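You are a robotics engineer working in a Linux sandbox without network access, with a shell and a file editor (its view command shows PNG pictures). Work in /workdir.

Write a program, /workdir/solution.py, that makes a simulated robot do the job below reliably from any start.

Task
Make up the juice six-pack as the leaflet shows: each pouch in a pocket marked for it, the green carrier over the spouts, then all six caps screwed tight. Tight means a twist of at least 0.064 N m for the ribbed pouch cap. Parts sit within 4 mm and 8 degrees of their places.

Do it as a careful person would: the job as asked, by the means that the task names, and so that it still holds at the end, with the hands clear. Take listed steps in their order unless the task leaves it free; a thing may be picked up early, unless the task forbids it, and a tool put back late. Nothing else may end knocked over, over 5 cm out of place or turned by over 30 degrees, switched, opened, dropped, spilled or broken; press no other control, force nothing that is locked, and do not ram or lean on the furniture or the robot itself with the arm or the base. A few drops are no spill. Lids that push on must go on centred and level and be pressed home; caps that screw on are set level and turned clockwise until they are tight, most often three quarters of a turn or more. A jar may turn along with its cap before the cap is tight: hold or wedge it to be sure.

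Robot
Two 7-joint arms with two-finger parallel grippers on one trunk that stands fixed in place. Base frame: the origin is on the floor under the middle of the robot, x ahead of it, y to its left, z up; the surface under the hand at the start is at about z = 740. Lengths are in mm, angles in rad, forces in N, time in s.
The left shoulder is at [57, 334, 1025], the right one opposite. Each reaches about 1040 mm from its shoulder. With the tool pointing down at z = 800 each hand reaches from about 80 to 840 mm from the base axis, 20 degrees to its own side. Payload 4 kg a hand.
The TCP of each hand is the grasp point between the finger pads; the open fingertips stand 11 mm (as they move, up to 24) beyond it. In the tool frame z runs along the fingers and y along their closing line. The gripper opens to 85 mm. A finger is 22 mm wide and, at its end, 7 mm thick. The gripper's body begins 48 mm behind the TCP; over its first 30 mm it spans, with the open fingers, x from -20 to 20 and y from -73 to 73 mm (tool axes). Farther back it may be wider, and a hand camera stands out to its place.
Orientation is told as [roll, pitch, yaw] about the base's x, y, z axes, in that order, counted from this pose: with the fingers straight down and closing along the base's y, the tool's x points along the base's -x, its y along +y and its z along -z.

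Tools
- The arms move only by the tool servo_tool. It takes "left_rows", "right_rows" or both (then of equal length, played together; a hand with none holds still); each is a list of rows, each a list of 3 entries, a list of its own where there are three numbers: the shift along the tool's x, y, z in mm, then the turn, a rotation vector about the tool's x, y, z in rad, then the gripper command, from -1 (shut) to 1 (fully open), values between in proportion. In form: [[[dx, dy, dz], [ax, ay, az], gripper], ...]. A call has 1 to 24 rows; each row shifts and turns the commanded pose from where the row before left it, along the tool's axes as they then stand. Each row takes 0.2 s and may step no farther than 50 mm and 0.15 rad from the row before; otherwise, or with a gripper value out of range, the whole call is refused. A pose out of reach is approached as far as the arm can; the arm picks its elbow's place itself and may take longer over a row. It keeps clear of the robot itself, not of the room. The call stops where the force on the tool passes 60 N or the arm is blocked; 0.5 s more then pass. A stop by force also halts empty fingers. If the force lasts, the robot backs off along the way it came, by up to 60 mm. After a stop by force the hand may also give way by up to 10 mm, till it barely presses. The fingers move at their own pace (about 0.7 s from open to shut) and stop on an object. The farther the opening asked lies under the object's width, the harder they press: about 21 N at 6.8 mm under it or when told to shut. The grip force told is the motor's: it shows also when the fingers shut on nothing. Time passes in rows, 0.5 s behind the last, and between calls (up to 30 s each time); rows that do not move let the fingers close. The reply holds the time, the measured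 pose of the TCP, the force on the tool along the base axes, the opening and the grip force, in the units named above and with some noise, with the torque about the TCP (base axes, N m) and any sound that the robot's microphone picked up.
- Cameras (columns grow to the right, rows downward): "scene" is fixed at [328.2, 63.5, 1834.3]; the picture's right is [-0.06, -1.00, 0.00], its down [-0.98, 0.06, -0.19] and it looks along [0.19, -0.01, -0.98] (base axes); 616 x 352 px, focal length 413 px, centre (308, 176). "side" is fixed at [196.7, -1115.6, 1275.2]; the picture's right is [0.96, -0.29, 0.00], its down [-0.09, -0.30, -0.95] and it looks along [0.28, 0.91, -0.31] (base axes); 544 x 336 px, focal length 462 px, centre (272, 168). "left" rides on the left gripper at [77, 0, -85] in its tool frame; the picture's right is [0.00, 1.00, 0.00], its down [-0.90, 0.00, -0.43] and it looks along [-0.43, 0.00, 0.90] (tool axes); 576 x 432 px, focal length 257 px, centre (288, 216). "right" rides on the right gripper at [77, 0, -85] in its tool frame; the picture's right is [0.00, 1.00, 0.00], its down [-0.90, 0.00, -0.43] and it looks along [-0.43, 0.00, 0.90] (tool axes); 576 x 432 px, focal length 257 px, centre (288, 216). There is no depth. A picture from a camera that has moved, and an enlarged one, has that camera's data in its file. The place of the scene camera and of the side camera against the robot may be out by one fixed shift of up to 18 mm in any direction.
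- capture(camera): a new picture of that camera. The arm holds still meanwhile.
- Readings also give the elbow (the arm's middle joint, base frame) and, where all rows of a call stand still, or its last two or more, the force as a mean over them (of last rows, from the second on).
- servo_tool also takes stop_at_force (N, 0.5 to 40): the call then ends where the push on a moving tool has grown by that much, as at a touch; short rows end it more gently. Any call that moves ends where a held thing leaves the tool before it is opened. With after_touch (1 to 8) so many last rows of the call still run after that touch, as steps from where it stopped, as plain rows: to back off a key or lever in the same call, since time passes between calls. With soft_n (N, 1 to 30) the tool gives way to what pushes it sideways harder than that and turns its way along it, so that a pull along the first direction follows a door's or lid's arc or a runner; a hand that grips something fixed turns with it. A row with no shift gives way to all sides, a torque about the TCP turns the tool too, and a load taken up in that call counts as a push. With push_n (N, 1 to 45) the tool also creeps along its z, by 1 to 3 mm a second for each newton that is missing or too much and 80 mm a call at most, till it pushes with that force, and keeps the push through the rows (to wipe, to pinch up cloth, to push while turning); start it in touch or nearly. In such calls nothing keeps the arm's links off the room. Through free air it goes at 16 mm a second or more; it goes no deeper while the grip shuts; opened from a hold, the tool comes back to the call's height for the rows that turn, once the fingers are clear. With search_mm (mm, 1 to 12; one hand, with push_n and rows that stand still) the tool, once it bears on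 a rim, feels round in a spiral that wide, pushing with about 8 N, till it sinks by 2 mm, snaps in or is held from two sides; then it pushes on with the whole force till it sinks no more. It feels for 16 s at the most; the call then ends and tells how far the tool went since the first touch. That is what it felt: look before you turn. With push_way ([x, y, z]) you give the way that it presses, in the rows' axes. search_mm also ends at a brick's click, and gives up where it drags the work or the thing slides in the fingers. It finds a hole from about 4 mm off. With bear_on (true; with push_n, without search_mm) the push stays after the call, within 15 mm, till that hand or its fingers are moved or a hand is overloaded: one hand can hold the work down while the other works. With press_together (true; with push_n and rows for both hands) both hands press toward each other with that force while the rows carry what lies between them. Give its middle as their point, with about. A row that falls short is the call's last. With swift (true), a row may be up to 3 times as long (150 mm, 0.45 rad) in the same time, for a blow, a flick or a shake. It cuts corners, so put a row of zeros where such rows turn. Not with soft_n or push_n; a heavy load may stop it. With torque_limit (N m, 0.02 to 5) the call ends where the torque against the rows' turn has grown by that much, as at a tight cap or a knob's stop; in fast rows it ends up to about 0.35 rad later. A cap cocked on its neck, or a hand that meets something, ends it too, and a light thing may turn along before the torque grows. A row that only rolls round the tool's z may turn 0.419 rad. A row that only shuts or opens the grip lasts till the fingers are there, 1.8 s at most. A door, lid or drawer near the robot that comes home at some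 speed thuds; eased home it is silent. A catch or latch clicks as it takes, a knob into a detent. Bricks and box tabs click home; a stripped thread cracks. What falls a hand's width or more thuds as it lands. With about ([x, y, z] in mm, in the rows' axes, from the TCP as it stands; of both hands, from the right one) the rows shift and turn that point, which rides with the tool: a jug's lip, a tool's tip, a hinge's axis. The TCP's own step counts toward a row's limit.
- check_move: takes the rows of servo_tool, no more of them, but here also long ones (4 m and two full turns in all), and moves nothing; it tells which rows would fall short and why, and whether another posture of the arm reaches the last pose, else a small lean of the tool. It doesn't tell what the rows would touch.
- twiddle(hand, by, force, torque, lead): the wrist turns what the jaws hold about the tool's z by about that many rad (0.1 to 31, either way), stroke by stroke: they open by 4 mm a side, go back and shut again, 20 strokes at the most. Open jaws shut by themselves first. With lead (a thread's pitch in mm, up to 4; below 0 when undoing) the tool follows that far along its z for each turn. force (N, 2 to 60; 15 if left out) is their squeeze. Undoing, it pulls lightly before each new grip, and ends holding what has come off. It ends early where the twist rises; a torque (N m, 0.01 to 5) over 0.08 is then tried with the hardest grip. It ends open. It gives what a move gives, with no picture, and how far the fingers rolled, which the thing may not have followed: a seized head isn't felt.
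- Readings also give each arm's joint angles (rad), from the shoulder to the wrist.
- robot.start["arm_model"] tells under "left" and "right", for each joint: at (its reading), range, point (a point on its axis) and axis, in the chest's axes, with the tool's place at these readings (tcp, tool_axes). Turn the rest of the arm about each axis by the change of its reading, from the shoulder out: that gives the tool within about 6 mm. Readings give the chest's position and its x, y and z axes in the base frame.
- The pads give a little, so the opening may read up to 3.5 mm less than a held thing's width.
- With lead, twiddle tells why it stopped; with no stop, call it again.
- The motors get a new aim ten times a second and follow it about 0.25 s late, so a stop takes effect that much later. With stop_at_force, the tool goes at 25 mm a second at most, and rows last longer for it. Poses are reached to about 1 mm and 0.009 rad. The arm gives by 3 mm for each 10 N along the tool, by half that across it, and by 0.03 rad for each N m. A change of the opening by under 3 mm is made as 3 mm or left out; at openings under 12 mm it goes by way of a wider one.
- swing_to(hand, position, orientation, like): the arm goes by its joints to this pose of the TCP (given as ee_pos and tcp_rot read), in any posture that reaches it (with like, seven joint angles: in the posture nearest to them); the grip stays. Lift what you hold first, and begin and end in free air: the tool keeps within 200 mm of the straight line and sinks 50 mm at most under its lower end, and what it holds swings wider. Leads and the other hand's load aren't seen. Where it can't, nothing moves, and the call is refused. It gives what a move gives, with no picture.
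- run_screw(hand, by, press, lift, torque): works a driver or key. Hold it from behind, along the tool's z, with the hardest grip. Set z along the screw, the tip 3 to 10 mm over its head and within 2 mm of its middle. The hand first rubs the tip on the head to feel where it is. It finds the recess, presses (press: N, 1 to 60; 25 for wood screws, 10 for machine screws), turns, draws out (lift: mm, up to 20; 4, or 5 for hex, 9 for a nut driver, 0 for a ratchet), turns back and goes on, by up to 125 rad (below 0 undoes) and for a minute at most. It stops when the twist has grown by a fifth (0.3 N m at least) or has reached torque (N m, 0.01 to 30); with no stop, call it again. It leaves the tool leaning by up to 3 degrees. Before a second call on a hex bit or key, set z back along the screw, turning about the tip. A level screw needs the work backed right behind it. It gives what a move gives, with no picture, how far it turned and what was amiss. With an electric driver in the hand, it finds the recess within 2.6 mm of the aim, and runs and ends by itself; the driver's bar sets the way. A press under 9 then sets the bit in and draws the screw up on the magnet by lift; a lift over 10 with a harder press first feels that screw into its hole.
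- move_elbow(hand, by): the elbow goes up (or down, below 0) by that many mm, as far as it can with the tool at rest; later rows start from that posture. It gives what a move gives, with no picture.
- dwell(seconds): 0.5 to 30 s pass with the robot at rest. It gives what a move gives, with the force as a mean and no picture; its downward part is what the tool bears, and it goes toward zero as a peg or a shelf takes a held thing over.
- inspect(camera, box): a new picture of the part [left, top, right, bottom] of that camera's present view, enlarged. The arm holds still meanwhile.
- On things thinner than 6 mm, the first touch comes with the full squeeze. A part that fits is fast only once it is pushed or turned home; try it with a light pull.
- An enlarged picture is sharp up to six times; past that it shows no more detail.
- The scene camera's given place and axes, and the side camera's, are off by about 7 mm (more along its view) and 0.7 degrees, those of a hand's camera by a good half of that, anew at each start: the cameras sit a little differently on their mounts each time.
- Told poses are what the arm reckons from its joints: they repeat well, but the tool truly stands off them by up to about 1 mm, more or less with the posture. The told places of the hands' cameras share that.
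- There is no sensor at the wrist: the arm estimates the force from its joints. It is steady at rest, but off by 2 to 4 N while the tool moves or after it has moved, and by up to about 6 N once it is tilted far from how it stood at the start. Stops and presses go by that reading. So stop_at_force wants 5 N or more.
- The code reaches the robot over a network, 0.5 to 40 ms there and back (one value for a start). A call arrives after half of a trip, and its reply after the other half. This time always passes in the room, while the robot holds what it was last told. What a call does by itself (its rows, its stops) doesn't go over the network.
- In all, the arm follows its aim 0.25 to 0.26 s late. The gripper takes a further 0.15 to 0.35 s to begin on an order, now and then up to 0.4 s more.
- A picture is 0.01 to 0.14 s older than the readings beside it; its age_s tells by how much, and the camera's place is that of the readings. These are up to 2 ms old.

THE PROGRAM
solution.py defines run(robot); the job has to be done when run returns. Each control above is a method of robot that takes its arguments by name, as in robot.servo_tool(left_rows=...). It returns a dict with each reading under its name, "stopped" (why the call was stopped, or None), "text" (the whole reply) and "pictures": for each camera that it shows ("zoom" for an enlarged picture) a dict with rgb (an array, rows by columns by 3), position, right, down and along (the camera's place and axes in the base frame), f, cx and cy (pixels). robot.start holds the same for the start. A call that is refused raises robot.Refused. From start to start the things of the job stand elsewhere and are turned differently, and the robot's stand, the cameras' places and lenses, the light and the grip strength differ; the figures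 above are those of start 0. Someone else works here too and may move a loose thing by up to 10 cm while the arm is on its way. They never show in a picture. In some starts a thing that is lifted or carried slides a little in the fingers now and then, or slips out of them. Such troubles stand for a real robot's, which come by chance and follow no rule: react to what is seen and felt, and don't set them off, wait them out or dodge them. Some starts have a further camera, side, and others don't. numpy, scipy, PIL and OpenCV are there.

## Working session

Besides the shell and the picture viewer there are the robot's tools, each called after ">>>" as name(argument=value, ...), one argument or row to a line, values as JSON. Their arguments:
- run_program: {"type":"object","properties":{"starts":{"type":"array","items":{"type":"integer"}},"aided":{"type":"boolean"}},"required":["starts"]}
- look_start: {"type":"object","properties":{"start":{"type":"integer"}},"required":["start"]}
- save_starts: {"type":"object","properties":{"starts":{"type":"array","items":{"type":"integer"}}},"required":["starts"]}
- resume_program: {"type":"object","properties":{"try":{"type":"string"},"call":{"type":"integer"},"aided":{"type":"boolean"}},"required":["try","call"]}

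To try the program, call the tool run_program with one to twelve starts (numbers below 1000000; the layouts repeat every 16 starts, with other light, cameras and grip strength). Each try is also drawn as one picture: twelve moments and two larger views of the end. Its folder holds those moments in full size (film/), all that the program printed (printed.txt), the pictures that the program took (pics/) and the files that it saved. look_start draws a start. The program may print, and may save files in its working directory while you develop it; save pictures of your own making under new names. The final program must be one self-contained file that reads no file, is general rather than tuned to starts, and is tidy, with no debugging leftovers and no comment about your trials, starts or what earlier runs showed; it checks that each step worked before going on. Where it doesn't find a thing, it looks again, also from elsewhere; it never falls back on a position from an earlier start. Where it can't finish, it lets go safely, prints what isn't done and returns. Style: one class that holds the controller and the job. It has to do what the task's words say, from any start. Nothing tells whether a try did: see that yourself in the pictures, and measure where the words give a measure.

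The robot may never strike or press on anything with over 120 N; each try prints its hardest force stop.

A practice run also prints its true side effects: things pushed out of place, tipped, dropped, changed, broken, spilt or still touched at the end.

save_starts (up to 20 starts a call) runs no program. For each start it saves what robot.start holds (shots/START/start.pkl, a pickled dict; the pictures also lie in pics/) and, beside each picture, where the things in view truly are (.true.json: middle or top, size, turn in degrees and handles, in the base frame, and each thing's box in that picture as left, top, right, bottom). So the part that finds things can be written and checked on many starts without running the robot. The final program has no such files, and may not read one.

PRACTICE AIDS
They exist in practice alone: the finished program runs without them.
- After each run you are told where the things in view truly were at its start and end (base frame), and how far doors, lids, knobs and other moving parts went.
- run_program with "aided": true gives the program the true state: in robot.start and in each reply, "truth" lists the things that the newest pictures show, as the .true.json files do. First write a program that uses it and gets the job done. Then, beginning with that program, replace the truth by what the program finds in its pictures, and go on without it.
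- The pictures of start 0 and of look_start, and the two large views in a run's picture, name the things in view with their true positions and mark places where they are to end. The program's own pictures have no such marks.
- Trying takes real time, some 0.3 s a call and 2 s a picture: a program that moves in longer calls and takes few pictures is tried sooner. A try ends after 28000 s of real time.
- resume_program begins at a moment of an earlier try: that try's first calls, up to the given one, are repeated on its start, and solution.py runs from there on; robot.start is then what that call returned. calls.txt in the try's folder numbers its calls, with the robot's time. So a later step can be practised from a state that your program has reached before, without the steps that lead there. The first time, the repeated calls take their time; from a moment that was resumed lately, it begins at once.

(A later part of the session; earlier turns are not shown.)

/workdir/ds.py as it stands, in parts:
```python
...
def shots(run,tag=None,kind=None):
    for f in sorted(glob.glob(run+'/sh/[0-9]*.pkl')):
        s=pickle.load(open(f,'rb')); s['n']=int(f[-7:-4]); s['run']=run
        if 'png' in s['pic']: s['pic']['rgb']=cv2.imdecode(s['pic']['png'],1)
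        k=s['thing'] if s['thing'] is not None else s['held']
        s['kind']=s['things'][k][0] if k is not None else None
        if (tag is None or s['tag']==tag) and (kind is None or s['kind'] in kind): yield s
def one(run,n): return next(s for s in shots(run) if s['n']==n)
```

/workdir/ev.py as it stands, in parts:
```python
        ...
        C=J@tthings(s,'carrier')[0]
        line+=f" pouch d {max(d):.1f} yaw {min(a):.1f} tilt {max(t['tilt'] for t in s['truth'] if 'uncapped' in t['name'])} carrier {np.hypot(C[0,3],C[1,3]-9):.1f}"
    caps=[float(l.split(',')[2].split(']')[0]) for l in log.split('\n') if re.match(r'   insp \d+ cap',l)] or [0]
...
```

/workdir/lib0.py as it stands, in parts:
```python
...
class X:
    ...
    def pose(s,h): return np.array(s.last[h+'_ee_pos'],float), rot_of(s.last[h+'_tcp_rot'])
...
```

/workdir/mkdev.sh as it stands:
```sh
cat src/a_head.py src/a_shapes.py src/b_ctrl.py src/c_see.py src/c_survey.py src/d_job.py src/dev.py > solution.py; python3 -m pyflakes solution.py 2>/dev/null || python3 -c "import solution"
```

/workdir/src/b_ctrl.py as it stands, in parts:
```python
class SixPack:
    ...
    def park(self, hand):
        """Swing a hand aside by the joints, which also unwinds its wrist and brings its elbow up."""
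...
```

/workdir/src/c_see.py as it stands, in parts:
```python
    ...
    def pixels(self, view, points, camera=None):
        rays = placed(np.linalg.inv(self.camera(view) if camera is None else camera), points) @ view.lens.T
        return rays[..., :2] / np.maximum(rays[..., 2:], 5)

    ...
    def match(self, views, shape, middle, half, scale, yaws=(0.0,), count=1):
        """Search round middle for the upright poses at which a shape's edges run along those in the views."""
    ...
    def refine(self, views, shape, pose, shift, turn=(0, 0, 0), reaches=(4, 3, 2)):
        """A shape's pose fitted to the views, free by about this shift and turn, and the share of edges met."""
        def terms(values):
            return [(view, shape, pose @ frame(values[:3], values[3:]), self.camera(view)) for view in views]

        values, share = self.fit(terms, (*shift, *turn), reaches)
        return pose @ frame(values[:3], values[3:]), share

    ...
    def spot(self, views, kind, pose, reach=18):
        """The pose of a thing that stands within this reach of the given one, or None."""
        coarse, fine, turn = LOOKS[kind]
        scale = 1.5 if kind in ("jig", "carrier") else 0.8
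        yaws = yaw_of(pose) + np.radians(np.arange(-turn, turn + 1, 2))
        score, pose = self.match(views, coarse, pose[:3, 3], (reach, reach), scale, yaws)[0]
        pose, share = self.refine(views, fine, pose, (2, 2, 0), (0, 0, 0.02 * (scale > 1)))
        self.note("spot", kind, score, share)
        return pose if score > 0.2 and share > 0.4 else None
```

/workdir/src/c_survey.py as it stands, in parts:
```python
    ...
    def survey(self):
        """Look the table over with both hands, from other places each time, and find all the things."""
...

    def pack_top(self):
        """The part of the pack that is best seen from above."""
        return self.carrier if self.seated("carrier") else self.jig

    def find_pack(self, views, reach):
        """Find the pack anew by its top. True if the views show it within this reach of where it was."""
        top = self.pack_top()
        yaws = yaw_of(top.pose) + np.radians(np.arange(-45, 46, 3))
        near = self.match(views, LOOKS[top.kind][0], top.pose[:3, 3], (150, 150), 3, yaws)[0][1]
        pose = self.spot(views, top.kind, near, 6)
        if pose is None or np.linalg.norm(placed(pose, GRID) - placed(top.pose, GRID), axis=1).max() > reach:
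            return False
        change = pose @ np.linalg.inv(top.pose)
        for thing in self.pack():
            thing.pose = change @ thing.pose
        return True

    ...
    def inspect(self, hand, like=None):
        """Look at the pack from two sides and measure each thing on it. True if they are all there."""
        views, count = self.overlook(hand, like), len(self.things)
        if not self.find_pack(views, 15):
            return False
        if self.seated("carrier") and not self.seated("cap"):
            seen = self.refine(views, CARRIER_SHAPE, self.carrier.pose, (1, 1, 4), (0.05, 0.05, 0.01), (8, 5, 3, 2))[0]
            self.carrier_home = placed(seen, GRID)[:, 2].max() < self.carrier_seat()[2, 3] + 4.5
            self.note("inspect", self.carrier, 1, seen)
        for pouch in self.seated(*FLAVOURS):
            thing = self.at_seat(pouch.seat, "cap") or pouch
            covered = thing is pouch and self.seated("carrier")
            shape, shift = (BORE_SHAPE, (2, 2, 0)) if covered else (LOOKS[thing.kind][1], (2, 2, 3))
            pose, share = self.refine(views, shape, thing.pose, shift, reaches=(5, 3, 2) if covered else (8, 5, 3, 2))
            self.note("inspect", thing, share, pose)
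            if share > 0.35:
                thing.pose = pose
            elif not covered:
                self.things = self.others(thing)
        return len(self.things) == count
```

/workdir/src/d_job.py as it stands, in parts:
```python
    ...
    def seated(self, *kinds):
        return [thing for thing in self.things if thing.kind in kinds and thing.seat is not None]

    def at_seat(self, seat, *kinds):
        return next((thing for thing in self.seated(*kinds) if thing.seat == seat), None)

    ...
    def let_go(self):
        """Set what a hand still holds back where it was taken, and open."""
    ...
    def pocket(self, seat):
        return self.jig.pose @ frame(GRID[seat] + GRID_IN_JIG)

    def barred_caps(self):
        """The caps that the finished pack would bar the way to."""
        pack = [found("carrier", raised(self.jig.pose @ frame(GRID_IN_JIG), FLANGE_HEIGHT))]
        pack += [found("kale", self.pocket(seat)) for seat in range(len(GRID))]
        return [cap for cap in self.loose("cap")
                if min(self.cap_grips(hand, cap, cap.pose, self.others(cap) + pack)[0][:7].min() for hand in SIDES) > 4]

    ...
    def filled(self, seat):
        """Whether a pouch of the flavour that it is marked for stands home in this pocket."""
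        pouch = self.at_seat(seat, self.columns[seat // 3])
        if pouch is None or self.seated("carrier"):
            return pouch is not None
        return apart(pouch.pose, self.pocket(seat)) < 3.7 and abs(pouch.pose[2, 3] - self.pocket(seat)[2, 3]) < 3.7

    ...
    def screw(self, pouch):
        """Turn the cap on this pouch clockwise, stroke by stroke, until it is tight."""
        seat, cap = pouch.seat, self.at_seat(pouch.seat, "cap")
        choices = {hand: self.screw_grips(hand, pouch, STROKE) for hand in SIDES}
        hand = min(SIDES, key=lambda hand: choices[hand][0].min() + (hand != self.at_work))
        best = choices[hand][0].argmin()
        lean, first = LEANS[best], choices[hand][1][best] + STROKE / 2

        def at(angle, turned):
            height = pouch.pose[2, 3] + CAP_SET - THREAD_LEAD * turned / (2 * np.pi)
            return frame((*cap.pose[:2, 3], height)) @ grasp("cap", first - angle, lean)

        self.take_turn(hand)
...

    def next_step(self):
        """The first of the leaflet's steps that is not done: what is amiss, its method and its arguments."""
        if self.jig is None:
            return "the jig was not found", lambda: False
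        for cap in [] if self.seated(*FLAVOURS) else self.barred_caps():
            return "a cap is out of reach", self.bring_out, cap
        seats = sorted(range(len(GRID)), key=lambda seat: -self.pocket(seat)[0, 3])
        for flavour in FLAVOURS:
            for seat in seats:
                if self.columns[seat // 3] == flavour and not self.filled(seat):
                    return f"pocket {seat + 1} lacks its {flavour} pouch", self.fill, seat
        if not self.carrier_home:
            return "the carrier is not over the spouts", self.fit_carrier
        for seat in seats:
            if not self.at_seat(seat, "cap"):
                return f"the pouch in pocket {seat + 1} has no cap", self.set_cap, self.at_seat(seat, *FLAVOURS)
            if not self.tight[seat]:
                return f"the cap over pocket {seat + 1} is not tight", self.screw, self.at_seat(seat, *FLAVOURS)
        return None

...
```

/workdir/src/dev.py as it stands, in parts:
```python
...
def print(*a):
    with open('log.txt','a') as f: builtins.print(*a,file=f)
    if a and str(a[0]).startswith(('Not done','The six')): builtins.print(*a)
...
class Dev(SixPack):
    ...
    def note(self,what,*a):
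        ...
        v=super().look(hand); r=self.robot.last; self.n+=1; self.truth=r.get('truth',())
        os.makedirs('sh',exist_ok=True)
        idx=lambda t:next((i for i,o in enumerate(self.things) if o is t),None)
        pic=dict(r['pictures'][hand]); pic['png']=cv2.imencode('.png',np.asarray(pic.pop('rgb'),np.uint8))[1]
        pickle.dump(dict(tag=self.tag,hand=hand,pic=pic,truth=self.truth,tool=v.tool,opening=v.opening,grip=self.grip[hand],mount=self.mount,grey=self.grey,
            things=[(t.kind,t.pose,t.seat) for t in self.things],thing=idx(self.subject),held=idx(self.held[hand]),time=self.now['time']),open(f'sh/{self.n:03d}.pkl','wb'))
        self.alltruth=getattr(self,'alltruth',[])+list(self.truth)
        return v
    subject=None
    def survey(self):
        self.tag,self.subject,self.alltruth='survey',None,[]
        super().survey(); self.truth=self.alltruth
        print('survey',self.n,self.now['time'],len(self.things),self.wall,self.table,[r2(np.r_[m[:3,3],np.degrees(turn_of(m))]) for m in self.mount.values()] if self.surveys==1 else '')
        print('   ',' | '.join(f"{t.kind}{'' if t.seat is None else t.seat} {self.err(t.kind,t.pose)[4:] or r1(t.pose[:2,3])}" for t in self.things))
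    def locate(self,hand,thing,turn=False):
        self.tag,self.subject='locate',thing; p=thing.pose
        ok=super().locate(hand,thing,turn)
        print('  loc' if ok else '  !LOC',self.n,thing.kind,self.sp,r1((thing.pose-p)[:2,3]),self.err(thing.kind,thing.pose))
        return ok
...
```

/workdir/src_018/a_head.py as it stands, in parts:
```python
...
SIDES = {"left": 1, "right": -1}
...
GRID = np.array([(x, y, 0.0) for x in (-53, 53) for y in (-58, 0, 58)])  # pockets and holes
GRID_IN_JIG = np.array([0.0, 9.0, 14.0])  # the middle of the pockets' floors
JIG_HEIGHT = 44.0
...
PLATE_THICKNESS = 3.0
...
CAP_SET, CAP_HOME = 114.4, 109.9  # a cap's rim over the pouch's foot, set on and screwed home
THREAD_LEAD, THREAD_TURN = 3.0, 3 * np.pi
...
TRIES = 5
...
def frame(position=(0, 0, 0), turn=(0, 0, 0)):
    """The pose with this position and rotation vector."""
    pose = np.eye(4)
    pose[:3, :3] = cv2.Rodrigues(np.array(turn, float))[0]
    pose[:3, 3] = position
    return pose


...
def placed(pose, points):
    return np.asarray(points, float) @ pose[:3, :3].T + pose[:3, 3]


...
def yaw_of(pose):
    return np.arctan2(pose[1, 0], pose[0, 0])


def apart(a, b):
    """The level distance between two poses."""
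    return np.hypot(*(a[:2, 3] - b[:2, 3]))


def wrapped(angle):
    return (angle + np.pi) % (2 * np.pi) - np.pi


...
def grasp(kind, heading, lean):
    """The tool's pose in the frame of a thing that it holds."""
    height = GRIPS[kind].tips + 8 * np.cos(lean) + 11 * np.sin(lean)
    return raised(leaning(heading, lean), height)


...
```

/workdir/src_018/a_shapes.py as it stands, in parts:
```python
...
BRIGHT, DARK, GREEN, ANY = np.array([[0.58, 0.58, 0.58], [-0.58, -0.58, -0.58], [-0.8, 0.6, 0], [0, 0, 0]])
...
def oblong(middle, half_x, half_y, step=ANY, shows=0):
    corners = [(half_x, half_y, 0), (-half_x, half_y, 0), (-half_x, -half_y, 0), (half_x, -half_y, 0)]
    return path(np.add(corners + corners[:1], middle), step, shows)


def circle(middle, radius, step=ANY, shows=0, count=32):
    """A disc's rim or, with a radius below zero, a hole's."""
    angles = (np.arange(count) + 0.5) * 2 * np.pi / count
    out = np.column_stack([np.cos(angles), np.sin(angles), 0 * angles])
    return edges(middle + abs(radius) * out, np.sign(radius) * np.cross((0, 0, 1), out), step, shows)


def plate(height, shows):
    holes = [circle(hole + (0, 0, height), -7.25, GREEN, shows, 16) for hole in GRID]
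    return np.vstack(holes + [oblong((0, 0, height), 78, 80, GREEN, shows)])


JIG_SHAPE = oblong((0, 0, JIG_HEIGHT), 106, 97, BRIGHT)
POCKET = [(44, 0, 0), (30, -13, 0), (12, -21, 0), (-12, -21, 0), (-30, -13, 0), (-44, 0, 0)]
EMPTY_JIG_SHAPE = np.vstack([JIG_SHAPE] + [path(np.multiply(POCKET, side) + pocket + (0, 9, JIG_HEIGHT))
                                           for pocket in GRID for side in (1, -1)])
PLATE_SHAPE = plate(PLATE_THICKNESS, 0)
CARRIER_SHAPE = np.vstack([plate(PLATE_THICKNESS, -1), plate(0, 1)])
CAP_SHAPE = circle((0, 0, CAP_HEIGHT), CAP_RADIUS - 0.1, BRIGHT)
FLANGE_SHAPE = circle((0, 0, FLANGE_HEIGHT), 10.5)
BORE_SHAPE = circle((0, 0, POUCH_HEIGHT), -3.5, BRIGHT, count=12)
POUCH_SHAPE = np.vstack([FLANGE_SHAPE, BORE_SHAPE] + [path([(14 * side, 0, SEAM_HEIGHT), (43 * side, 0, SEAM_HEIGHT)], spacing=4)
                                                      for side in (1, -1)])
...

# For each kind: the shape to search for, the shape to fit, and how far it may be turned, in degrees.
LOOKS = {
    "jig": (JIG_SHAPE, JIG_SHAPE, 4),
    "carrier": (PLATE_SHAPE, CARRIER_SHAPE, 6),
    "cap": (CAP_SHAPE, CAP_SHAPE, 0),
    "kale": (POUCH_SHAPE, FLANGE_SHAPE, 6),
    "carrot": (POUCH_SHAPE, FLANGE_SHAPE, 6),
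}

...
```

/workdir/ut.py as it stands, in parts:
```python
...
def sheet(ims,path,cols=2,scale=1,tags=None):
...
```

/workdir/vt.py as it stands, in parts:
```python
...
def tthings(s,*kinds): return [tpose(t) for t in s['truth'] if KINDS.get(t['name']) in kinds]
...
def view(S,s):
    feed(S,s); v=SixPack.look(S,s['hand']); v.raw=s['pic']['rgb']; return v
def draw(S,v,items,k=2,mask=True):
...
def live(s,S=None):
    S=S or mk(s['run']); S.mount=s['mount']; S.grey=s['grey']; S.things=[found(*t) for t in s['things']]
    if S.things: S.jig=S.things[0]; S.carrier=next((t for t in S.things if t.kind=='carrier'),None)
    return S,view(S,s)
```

```bash
cd /workdir && sed -i 's/GRID_IN_JIG = np.array(\[0.0, 9.0, 14.0\])/GRID_IN_JIG = np.array([0.0, 10.0, 14.0])/' src/a_head.py && sed -i 's/pocket + (0, 9, JIG_HEIGHT)/pocket + (0, GRID_IN_JIG[1], JIG_HEIGHT)/' src/a_shapes.py && sed -i 's/(0,9)/(0,10)/; s/C\[1,3\]-9/C[1,3]-10/' ev.py && cat > q.py <<'E'
from vt import *
import re
E={}
for run in sorted(glob.glob('runs/019_*')):
    for l in open(run+'/log.txt'):
        m=re.match(r'  pack \d+ (\S+) (\w+) .* err (\[.*\]) (\S+)',l)
        if m: E.setdefault(m.group(1,2),[]).append(eval(m.group(3))[:2]+[float(m.group(4))])
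        m=re.match(r'  inhand \d+ (\w+) (\S+).* err (\[.*\])',l)
        if m: E.setdefault(('inhand',m.group(1),float(m.group(2))>.3),[]).append(eval(m.group(3)))
        m=re.match(r'   insp \d+ (\w+) .* err (\[.*\])',l)
        if m: E.setdefault(('insp',m.group(1)),[]).append(eval(m.group(2)))
        m=re.match(r'  loc \d+ (\w+) .* err (\[.*\])',l)
        if m: E.setdefault(('loc',m.group(1)),[]).append(eval(m.group(2)))
for k,v in E.items(): v=np.array(v); print(k,len(v),v.mean(0),v.std(0),np.abs(v).max(0))
OUT=np.vstack([oblong((0,0,3),78,80,GREEN,-1),oblong((0,0,0),78,80,GREEN,1)])
R=[];C=[]
for run in sorted(glob.glob('runs/019_*')):
    ins=list(shots(run,'inspect'))
    for a,b in zip(ins[::2],ins[1::2]):
        S,va=live(a); vb=view(S,b)
        if not S.seated('carrier'): continue
        p,sh=S.refine([va,vb],JIG_SHAPE,S.jig.pose,(2,2,0),(0,0,.02)); t=(tthings(a,'jig')+tthings(b,'jig'))[0]
        R.append([*(p-t)[:2,3],np.degrees(wrapped(yaw_of(p)-yaw_of(t))),sh,*(S.jig.pose-t)[:2,3]])
        t=tthings(a,'carrier')[0]; row=[]
        for shape in (OUT,CARRIER_SHAPE):
            p,sh=S.refine([va,vb],shape,S.carrier.pose,(2,2,0),(0,0,.02)); row+=[*(p-t)[:2,3],sh]
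        C.append(row)
for R in (R,C): R=np.array(R); print(R.mean(0),R.std(0),R.min(0),R.max(0),sep='\n')
E
python3 q.py; grep -B6 -A3 "lower 7.7" runs/019_start21/log.txt; grep -B6 -A3 "lower 5.0" runs/019_start22/log.txt; grep "insp .* cap .*11[23]\." runs/019_start23/log.txt
```

```text
('loc', 'kale') 108 [0.17 0.08 0.  ] [0.58 0.58 0.  ] [1.7 1.7 0. ]
('3', 'jig') 69 [ 0.59  0.26 -0.12] [0.75 0.58 0.3 ] [2.3 1.6 0.7]
('loc', 'carrot') 108 [ 0.11 -0.    0.  ] [0.49 0.45 0.  ] [1.3 1.1 0. ]
('15', 'jig') 16 [ 0.46 -0.14 -0.13] [0.51 0.62 0.29] [1.3 1.4 0.7]
('insp', 'carrot') 159 [ 0.23 -0.19  0.07] [0.56 0.64 0.38] [1.7 1.9 1.8]
('insp', 'kale') 171 [ 0.09 -0.1  -0.02] [0.58 0.77 0.38] [1.6 1.9 1.7]
('loc', 'carrier') 24 [ 0.1  -0.02  0.5 ] [0.39 0.6  0.  ] [1.  1.1 0.5]
('inhand', 'carrier', True) 12 [ 0.06  0.28 -0.21] [0.32 0.48 0.37] [0.7 1.3 1. ]
('15', 'carrier') 95 [ 0.07 -0.05 -0.01] [0.53 0.65 0.32] [1.5 1.6 0.6]
('insp', 'carrier') 12 [ 0.21 -0.08  0.1 ] [0.53 0.47 0.39] [1.  1.2 0.7]
('loc', 'cap') 303 [ 0.04 -0.13  0.21] [0.43 0.54 0.3 ] [1.5 1.5 0.5]
('inhand', 'cap', True) 75 [ 0.22 -0.29  0.13] [0.4  0.56 0.51] [1.2 1.8 1.5]
('insp', 'cap') 252 [-0.13 -0.08  0.43] [0.57 0.58 0.62] [1.9 1.8 3.6]
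('3', 'carrier') 61 [ 0.07  0.13 -0.  ] [0.56 0.7  0.32] [1.  2.  0.7]
('inf', 'jig') 1 [-0.8 -0.3  0.2] [0. 0. 0.] [0.8 0.3 0.2]
('inf', 'carrier') 4 [ 0.25 -0.05 -0.1 ] [0.47 0.61 0.35] [0.7 0.8 0.5]
('inhand', 'cap', False) 1 [-0.7 -0.7  0.9] [0. 0. 0.] [0.7 0.7 0.9]
[-0.18  0.13 -0.16  0.44  0.7  -0.22]
[0.73 0.68 0.3  0.08 0.78 1.12]
[-1.84 -1.63 -0.63  0.31 -1.   -2.89]
[2.43 1.68 0.49 0.57 2.58 2.47]
[ 0.06 -0.01  0.85  0.06 -0.04  0.65]
[0.55 0.69 0.11 0.54 0.68 0.13]
[-1.46 -1.6   0.52 -1.47 -1.6   0.36]
[1.04 1.46 1.   1.04 1.44 0.89]
  loc 26 carrot [0.74, 0.94] [0.7, 0.4] err [-0.1, 0.3, 0.0] 0.0
STEP pocket 4 lacks its carrot pouch 156.6
  loc 27 carrot [0.63, 0.84] [0.1, 0.6] err [-0.4, -0.4, 0.0] 1.0
  loc 28 carrot [0.7, 0.94] [0.1, 0.0] err [-0.3, -0.4, 0.0] 1.0
  take carrot right [606.7, -179.4] cost 0.0 lean 0 6.9 29.6
  pack 29 3 jig [0.4, 0.84] [-0.1, 0.1] 0.2 err [0.2, -0.7, 0.0] 0.3
  lower 7.7 [0.1, 0.7, 2.1] stopped in row 2 (right hand): the force
  loc 30 carrot [0.64, 0.75] [1.0, 1.3] err [0.5, -0.0, 0.0] 2.3
STEP the carrier is not over the spouts 177.3
  pack 32 15 jig [0.79, 0.91] [0.1, -0.6] -0.2 err [0.4, -1.4, 0.0] 0.0
  loc 22 carrot [0.74, 0.94] [0.2, -0.7] err [-0.0, 0.9, -0.0] 1.3
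STEP pocket 5 lacks its carrot pouch 136.7
  loc 23 carrot [0.73, 0.72] [0.7, -0.4] err [0.2, 0.6, 0.0] 1.0
  loc 24 carrot [0.68, 0.94] [-0.3, -0.4] err [-0.1, 0.2, 0.0] 1.0
  take carrot right [525.9, -228.8] cost 0.3 lean 5 6.6 34.1
  pack 25 3 jig [0.57, 0.61] [0.2, 0.0] -0.0 err [0.7, 1.6, -0.0] 0.2
  lower 5.0 [-2.0, -1.2, 6.2] 
  loc 26 carrot [0.67, 0.81] [0.2, -0.0] err [0.2, 0.4, -0.0] 2.2
STEP pocket 4 lacks its carrot pouch 159.1
  loc 27 carrot [0.64, 0.78] [-0.2, 0.5] err [0.3, 0.5, 0.0] 2.0
   insp 62 cap 3 0.66 [-1.3, -1.0, 113.1] 0.0 err [-1.8, -0.7, 3.6]
   insp 69 cap 3 0.98 [-1.5, -1.3, 112.0] 0.0 err [-0.8, -0.3, 2.5]
```

```bash
cd /workdir && cat > q.py <<'E'
from vt import *
run='runs/019_start23'; ims=[]
for n in (61,68):
    a,b=one(run,n),one(run,n+1); S,va=live(a); vb=view(S,b); S.find_pack([va,vb],15)
    cap=S.at_seat(3,'cap'); p,sh=S.refine([va,vb],CAP_SHAPE,cap.pose,(2,2,3),reaches=(8,5,3,2)); t=min(tthings(a,'cap'),key=lambda t:apart(t,p))
    print(cap.pose[:3,3]-t[:3,3],p[:3,3]-t[:3,3],sh)
    for v in (va,vb):
        im=draw(S,v,[(CAP_SHAPE,p)],k=5,mask=False); c=(S.pixels(v,placed(p,[(0,0,19)]))[0]*5).astype(int)
        ims.append(im[max(c[1]-170,0):c[1]+170,max(c[0]-170,0):c[0]+170])
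sheet(ims,'o.png',cols=4)
E
python3 q.py
```

```text
[-1.85 -0.28  1.84] [-1.78 -0.65  3.1 ] 0.65625
[-0.64 -0.06  3.1 ] [-0.77 -0.32  1.97] 0.984375
```

View /workdir/o.png

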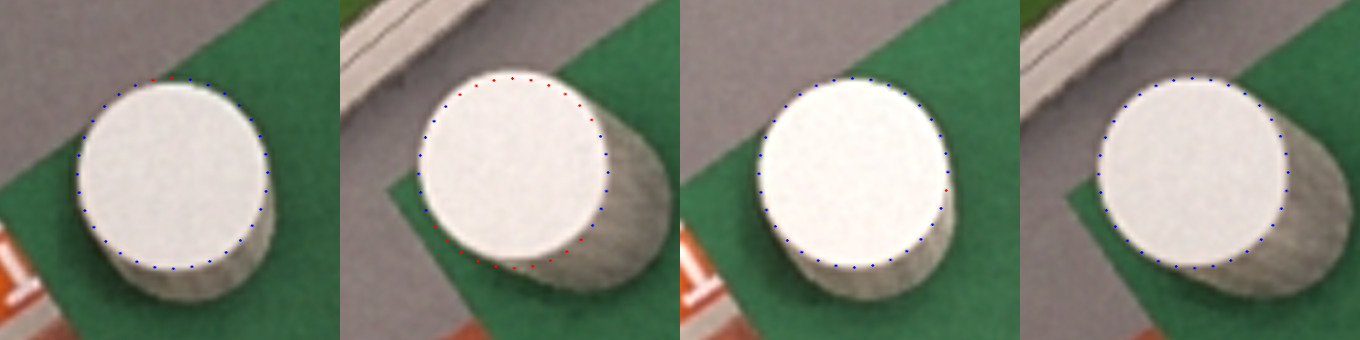

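```bash
cd /workdir && python3 - <<'E'
def sub(f,a,b):
    s=open(f).read(); assert s.count(a)==1,(f,a,s.count(a)); open(f,'w').write(s.replace(a,b))
f='src/a_shapes.py'
sub(f,'''def plate(height, shows):
    holes = [circle(hole + (0, 0, height), -7.25, GREEN, shows, 16) for hole in GRID]
    return np.vstack(holes + [oblong((0, 0, height), 78, 80, GREEN, shows)])
''','''def plate(height, shows, holes=GRID):
    rims = [circle(hole + (0, 0, height), -7.25, GREEN, shows, 16) for hole in holes]
    return np.vstack(rims + [oblong((0, 0, height), 78, 80, GREEN, shows)])
''')
sub(f,'''CAP_SHAPE = circle''','''PACK_SHAPE = np.vstack([plate(PLATE_THICKNESS, -1, holes=[]), plate(0, 1, holes=[])])
CAP_SHAPE = circle''')
sub(f,'''# For each kind: the shape to search for, the shape to fit, and how far it may be turned, in degrees.
LOOKS = {
    "jig": (JIG_SHAPE, JIG_SHAPE, 4),
    "carrier": (PLATE_SHAPE, CARRIER_SHAPE, 6),
    "cap": (CAP_SHAPE, CAP_SHAPE, 0),
    "kale": (POUCH_SHAPE, FLANGE_SHAPE, 6),
    "carrot": (POUCH_SHAPE, FLANGE_SHAPE, 6),
}''','''# For each kind: the shape to search for, the search's mm per pixel, the degrees that it may be turned
# by, the shape to fit, and the rad that the fit may turn it by. The pack is the carrier on the pouches.
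LOOKS = {
    "jig": (JIG_SHAPE, 1.5, 4, JIG_SHAPE, 0.02),
    "carrier": (PLATE_SHAPE, 1.5, 6, CARRIER_SHAPE, 0.02),
    "pack": (PLATE_SHAPE, 1.5, 6, PACK_SHAPE, 0.02),
    "cap": (CAP_SHAPE, 0.8, 0, CAP_SHAPE, 0),
    "kale": (POUCH_SHAPE, 0.8, 6, FLANGE_SHAPE, 0),
    "carrot": (POUCH_SHAPE, 0.8, 6, FLANGE_SHAPE, 0),
}''')
sub('src/c_see.py','''        coarse, fine, turn = LOOKS[kind]
        scale = 1.5 if kind in ("jig", "carrier") else 0.8
''','''        coarse, scale, turn, fine, fine_turn = LOOKS[kind]
''')
sub('src/c_see.py','(0, 0, 0.02 * (scale > 1))','(0, 0, fine_turn)')
f='src/c_survey.py'
sub(f,'''    def pack_top(self):
        """The part of the pack that is best seen from above."""
        return self.carrier if self.seated("carrier") else self.jig

''','')
sub(f,'''        top = self.pack_top()
        yaws = yaw_of(top.pose) + np.radians(np.arange(-45, 46, 3))
        near = self.match(views, LOOKS[top.kind][0], top.pose[:3, 3], (150, 150), 3, yaws)[0][1]
        pose = self.spot(views, top.kind, near, 6)
''','''        kind, top = ("pack", self.carrier) if self.seated("carrier") else ("jig", self.jig)
        yaws = yaw_of(top.pose) + np.radians(np.arange(-45, 46, 3))
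        near = self.match(views, LOOKS[kind][0], top.pose[:3, 3], (150, 150), 3, yaws)[0][1]
        pose = self.spot(views, kind, near, 6)
''')
sub(f,'''        if self.seated("carrier") and not self.seated("cap"):
''','''        pose, share = self.refine(views, JIG_SHAPE, self.jig.pose, (2, 2, 0), (0, 0, 0.02))
        self.jig.pose = pose if share > 0.3 else self.jig.pose
        if self.seated("carrier") and not self.seated("cap"):
''')
sub(f,'''            thing = self.at_seat(pouch.seat, "cap") or pouch
            covered = thing is pouch and self.seated("carrier")
            shape, shift = (BORE_SHAPE, (2, 2, 0)) if covered else (LOOKS[thing.kind][1], (2, 2, 3))
            pose, share = self.refine(views, shape, thing.pose, shift, reaches=(5, 3, 2) if covered else (8, 5, 3, 2))
''','''            cap = self.at_seat(pouch.seat, "cap")
            thing, covered = cap or pouch, self.seated("carrier") and not cap
            if covered:
                pose, share = self.refine(views, BORE_SHAPE, pouch.pose, (2, 2, 0), reaches=(5, 3, 2))
            else:
                pose, share = self.refine(views, CAP_SHAPE if cap else FLANGE_SHAPE, thing.pose, (2, 2, 3), reaches=(8, 5, 3, 2))
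''')
f='src/d_job.py'
sub(f,'''        """Turn the cap on this pouch clockwise, stroke by stroke, until it is tight."""''','''        """Turn the cap on this pouch clockwise until it is tight, easing it toward the pocket's middle."""''')
sub(f,'''            height = pouch.pose[2, 3] + CAP_SET - THREAD_LEAD * turned / (2 * np.pi)
            return frame((*cap.pose[:2, 3], height)) @ grasp("cap", first - angle, lean)
''','''            x, y = cap.pose[:2, 3] + (self.pocket(seat) - cap.pose)[:2, 3] * 0.6 * turned / THREAD_TURN
            height = pouch.pose[2, 3] + CAP_SET - THREAD_LEAD * turned / (2 * np.pi)
            return frame((x, y, height)) @ grasp("cap", first - angle, lean)
''')
s=open(f).read()
i=s.index('    def next_step')
s=s[:i]+'''    def open_steps(self):
        """What is left of the leaflet's first unfinished stage. A step is what is amiss, a method and its arguments."""
        if self.jig is None:
            return [("the jig was not found", lambda: False)]
        seats = sorted(range(len(GRID)), key=lambda seat: -self.pocket(seat)[0, 3])
        barred = [] if self.seated(*FLAVOURS) else self.barred_caps()
        steps = [("a cap is out of reach", self.bring_out, cap) for cap in barred]
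        steps += [(f"pocket {seat + 1} lacks its {flavour} pouch", self.fill, seat)
                  for flavour in FLAVOURS for seat in seats if self.columns[seat // 3] == flavour and not self.filled(seat)]
        if steps or not self.carrier_home:
            return steps or [("the carrier is not over the spouts", self.fit_carrier)]
        for seat in seats:
            pouch = self.at_seat(seat, *FLAVOURS)
            if not self.at_seat(seat, "cap"):
                steps.append((f"the pouch in pocket {seat + 1} has no cap", self.set_cap, pouch))
            elif not self.tight[seat]:
                steps.append((f"the cap over pocket {seat + 1} is not tight", self.screw, pouch))
        return steps

    def work(self):
        """Do step after step; where one fails, let go, look the table over anew and try again."""
        for hand in SIDES:
            self.park(hand)
        self.survey()
        tries = Counter()
        while steps := [step for step in self.open_steps() if tries[step[0]] < TRIES]:
            amiss, method, *arguments = steps[0]
            tries[amiss] += 1
            self.note("step", amiss)
            if not method(*arguments):
                self.let_go()
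                self.survey()

    def run(self):
        try:
            self.work()
        except self.robot.Refused as refusal:
            print(f"The robot refused a move: {refusal}")
        amiss = "; ".join(step[0] for step in self.open_steps())
        print(f"Not done: {amiss}. Any later steps were left." if amiss else "The six-pack is made up.")
        self.let_go()
        if self.at_work:
            self.park(self.at_work)
'''
open(f,'w').write(s)
sub('src/dev.py','''    subject=None
''','''    subject=None
    def pack_top(self): return self.carrier if self.seated("carrier") else self.jig
''')
E
sh mkdev.sh; cat > q.py <<'E'
from vt import *
run='runs/019_start23'
ins=list(shots(run,'inspect'))
for a,b in list(zip(ins[::2],ins[1::2]))[::2]:
    S,va=live(a); vb=view(S,b); S.overlook=lambda *x:[va,vb]; S.columns=FLAVOURS; sp=[]; S.note=lambda *x:sp.append(x) if x[0]=='spot' else 0
    print(a['n'],S.inspect('left'),S.carrier_home,sp,[s[0] for s in S.open_steps()][:2])
E
python3 q.py
```

```text
35 True False [('spot', 'jig', np.float32(0.6958004), np.float64(0.786833855799373))] ['the carrier is not over the spouts']
47 True False [('spot', 'pack', np.float32(0.6706086), np.float64(0.9234042553191489))] ['the carrier is not over the spouts']
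61 True False [('spot', 'pack', np.float32(0.54976445), np.float64(0.717948717948718))] ['the carrier is not over the spouts']
75 True False [('spot', 'pack', np.float32(0.52507377), np.float64(0.8085106382978723))] ['the carrier is not over the spouts']
91 True False [('spot', 'pack', np.float32(0.4308949), np.float64(0.8162393162393162))] ['the carrier is not over the spouts']
```

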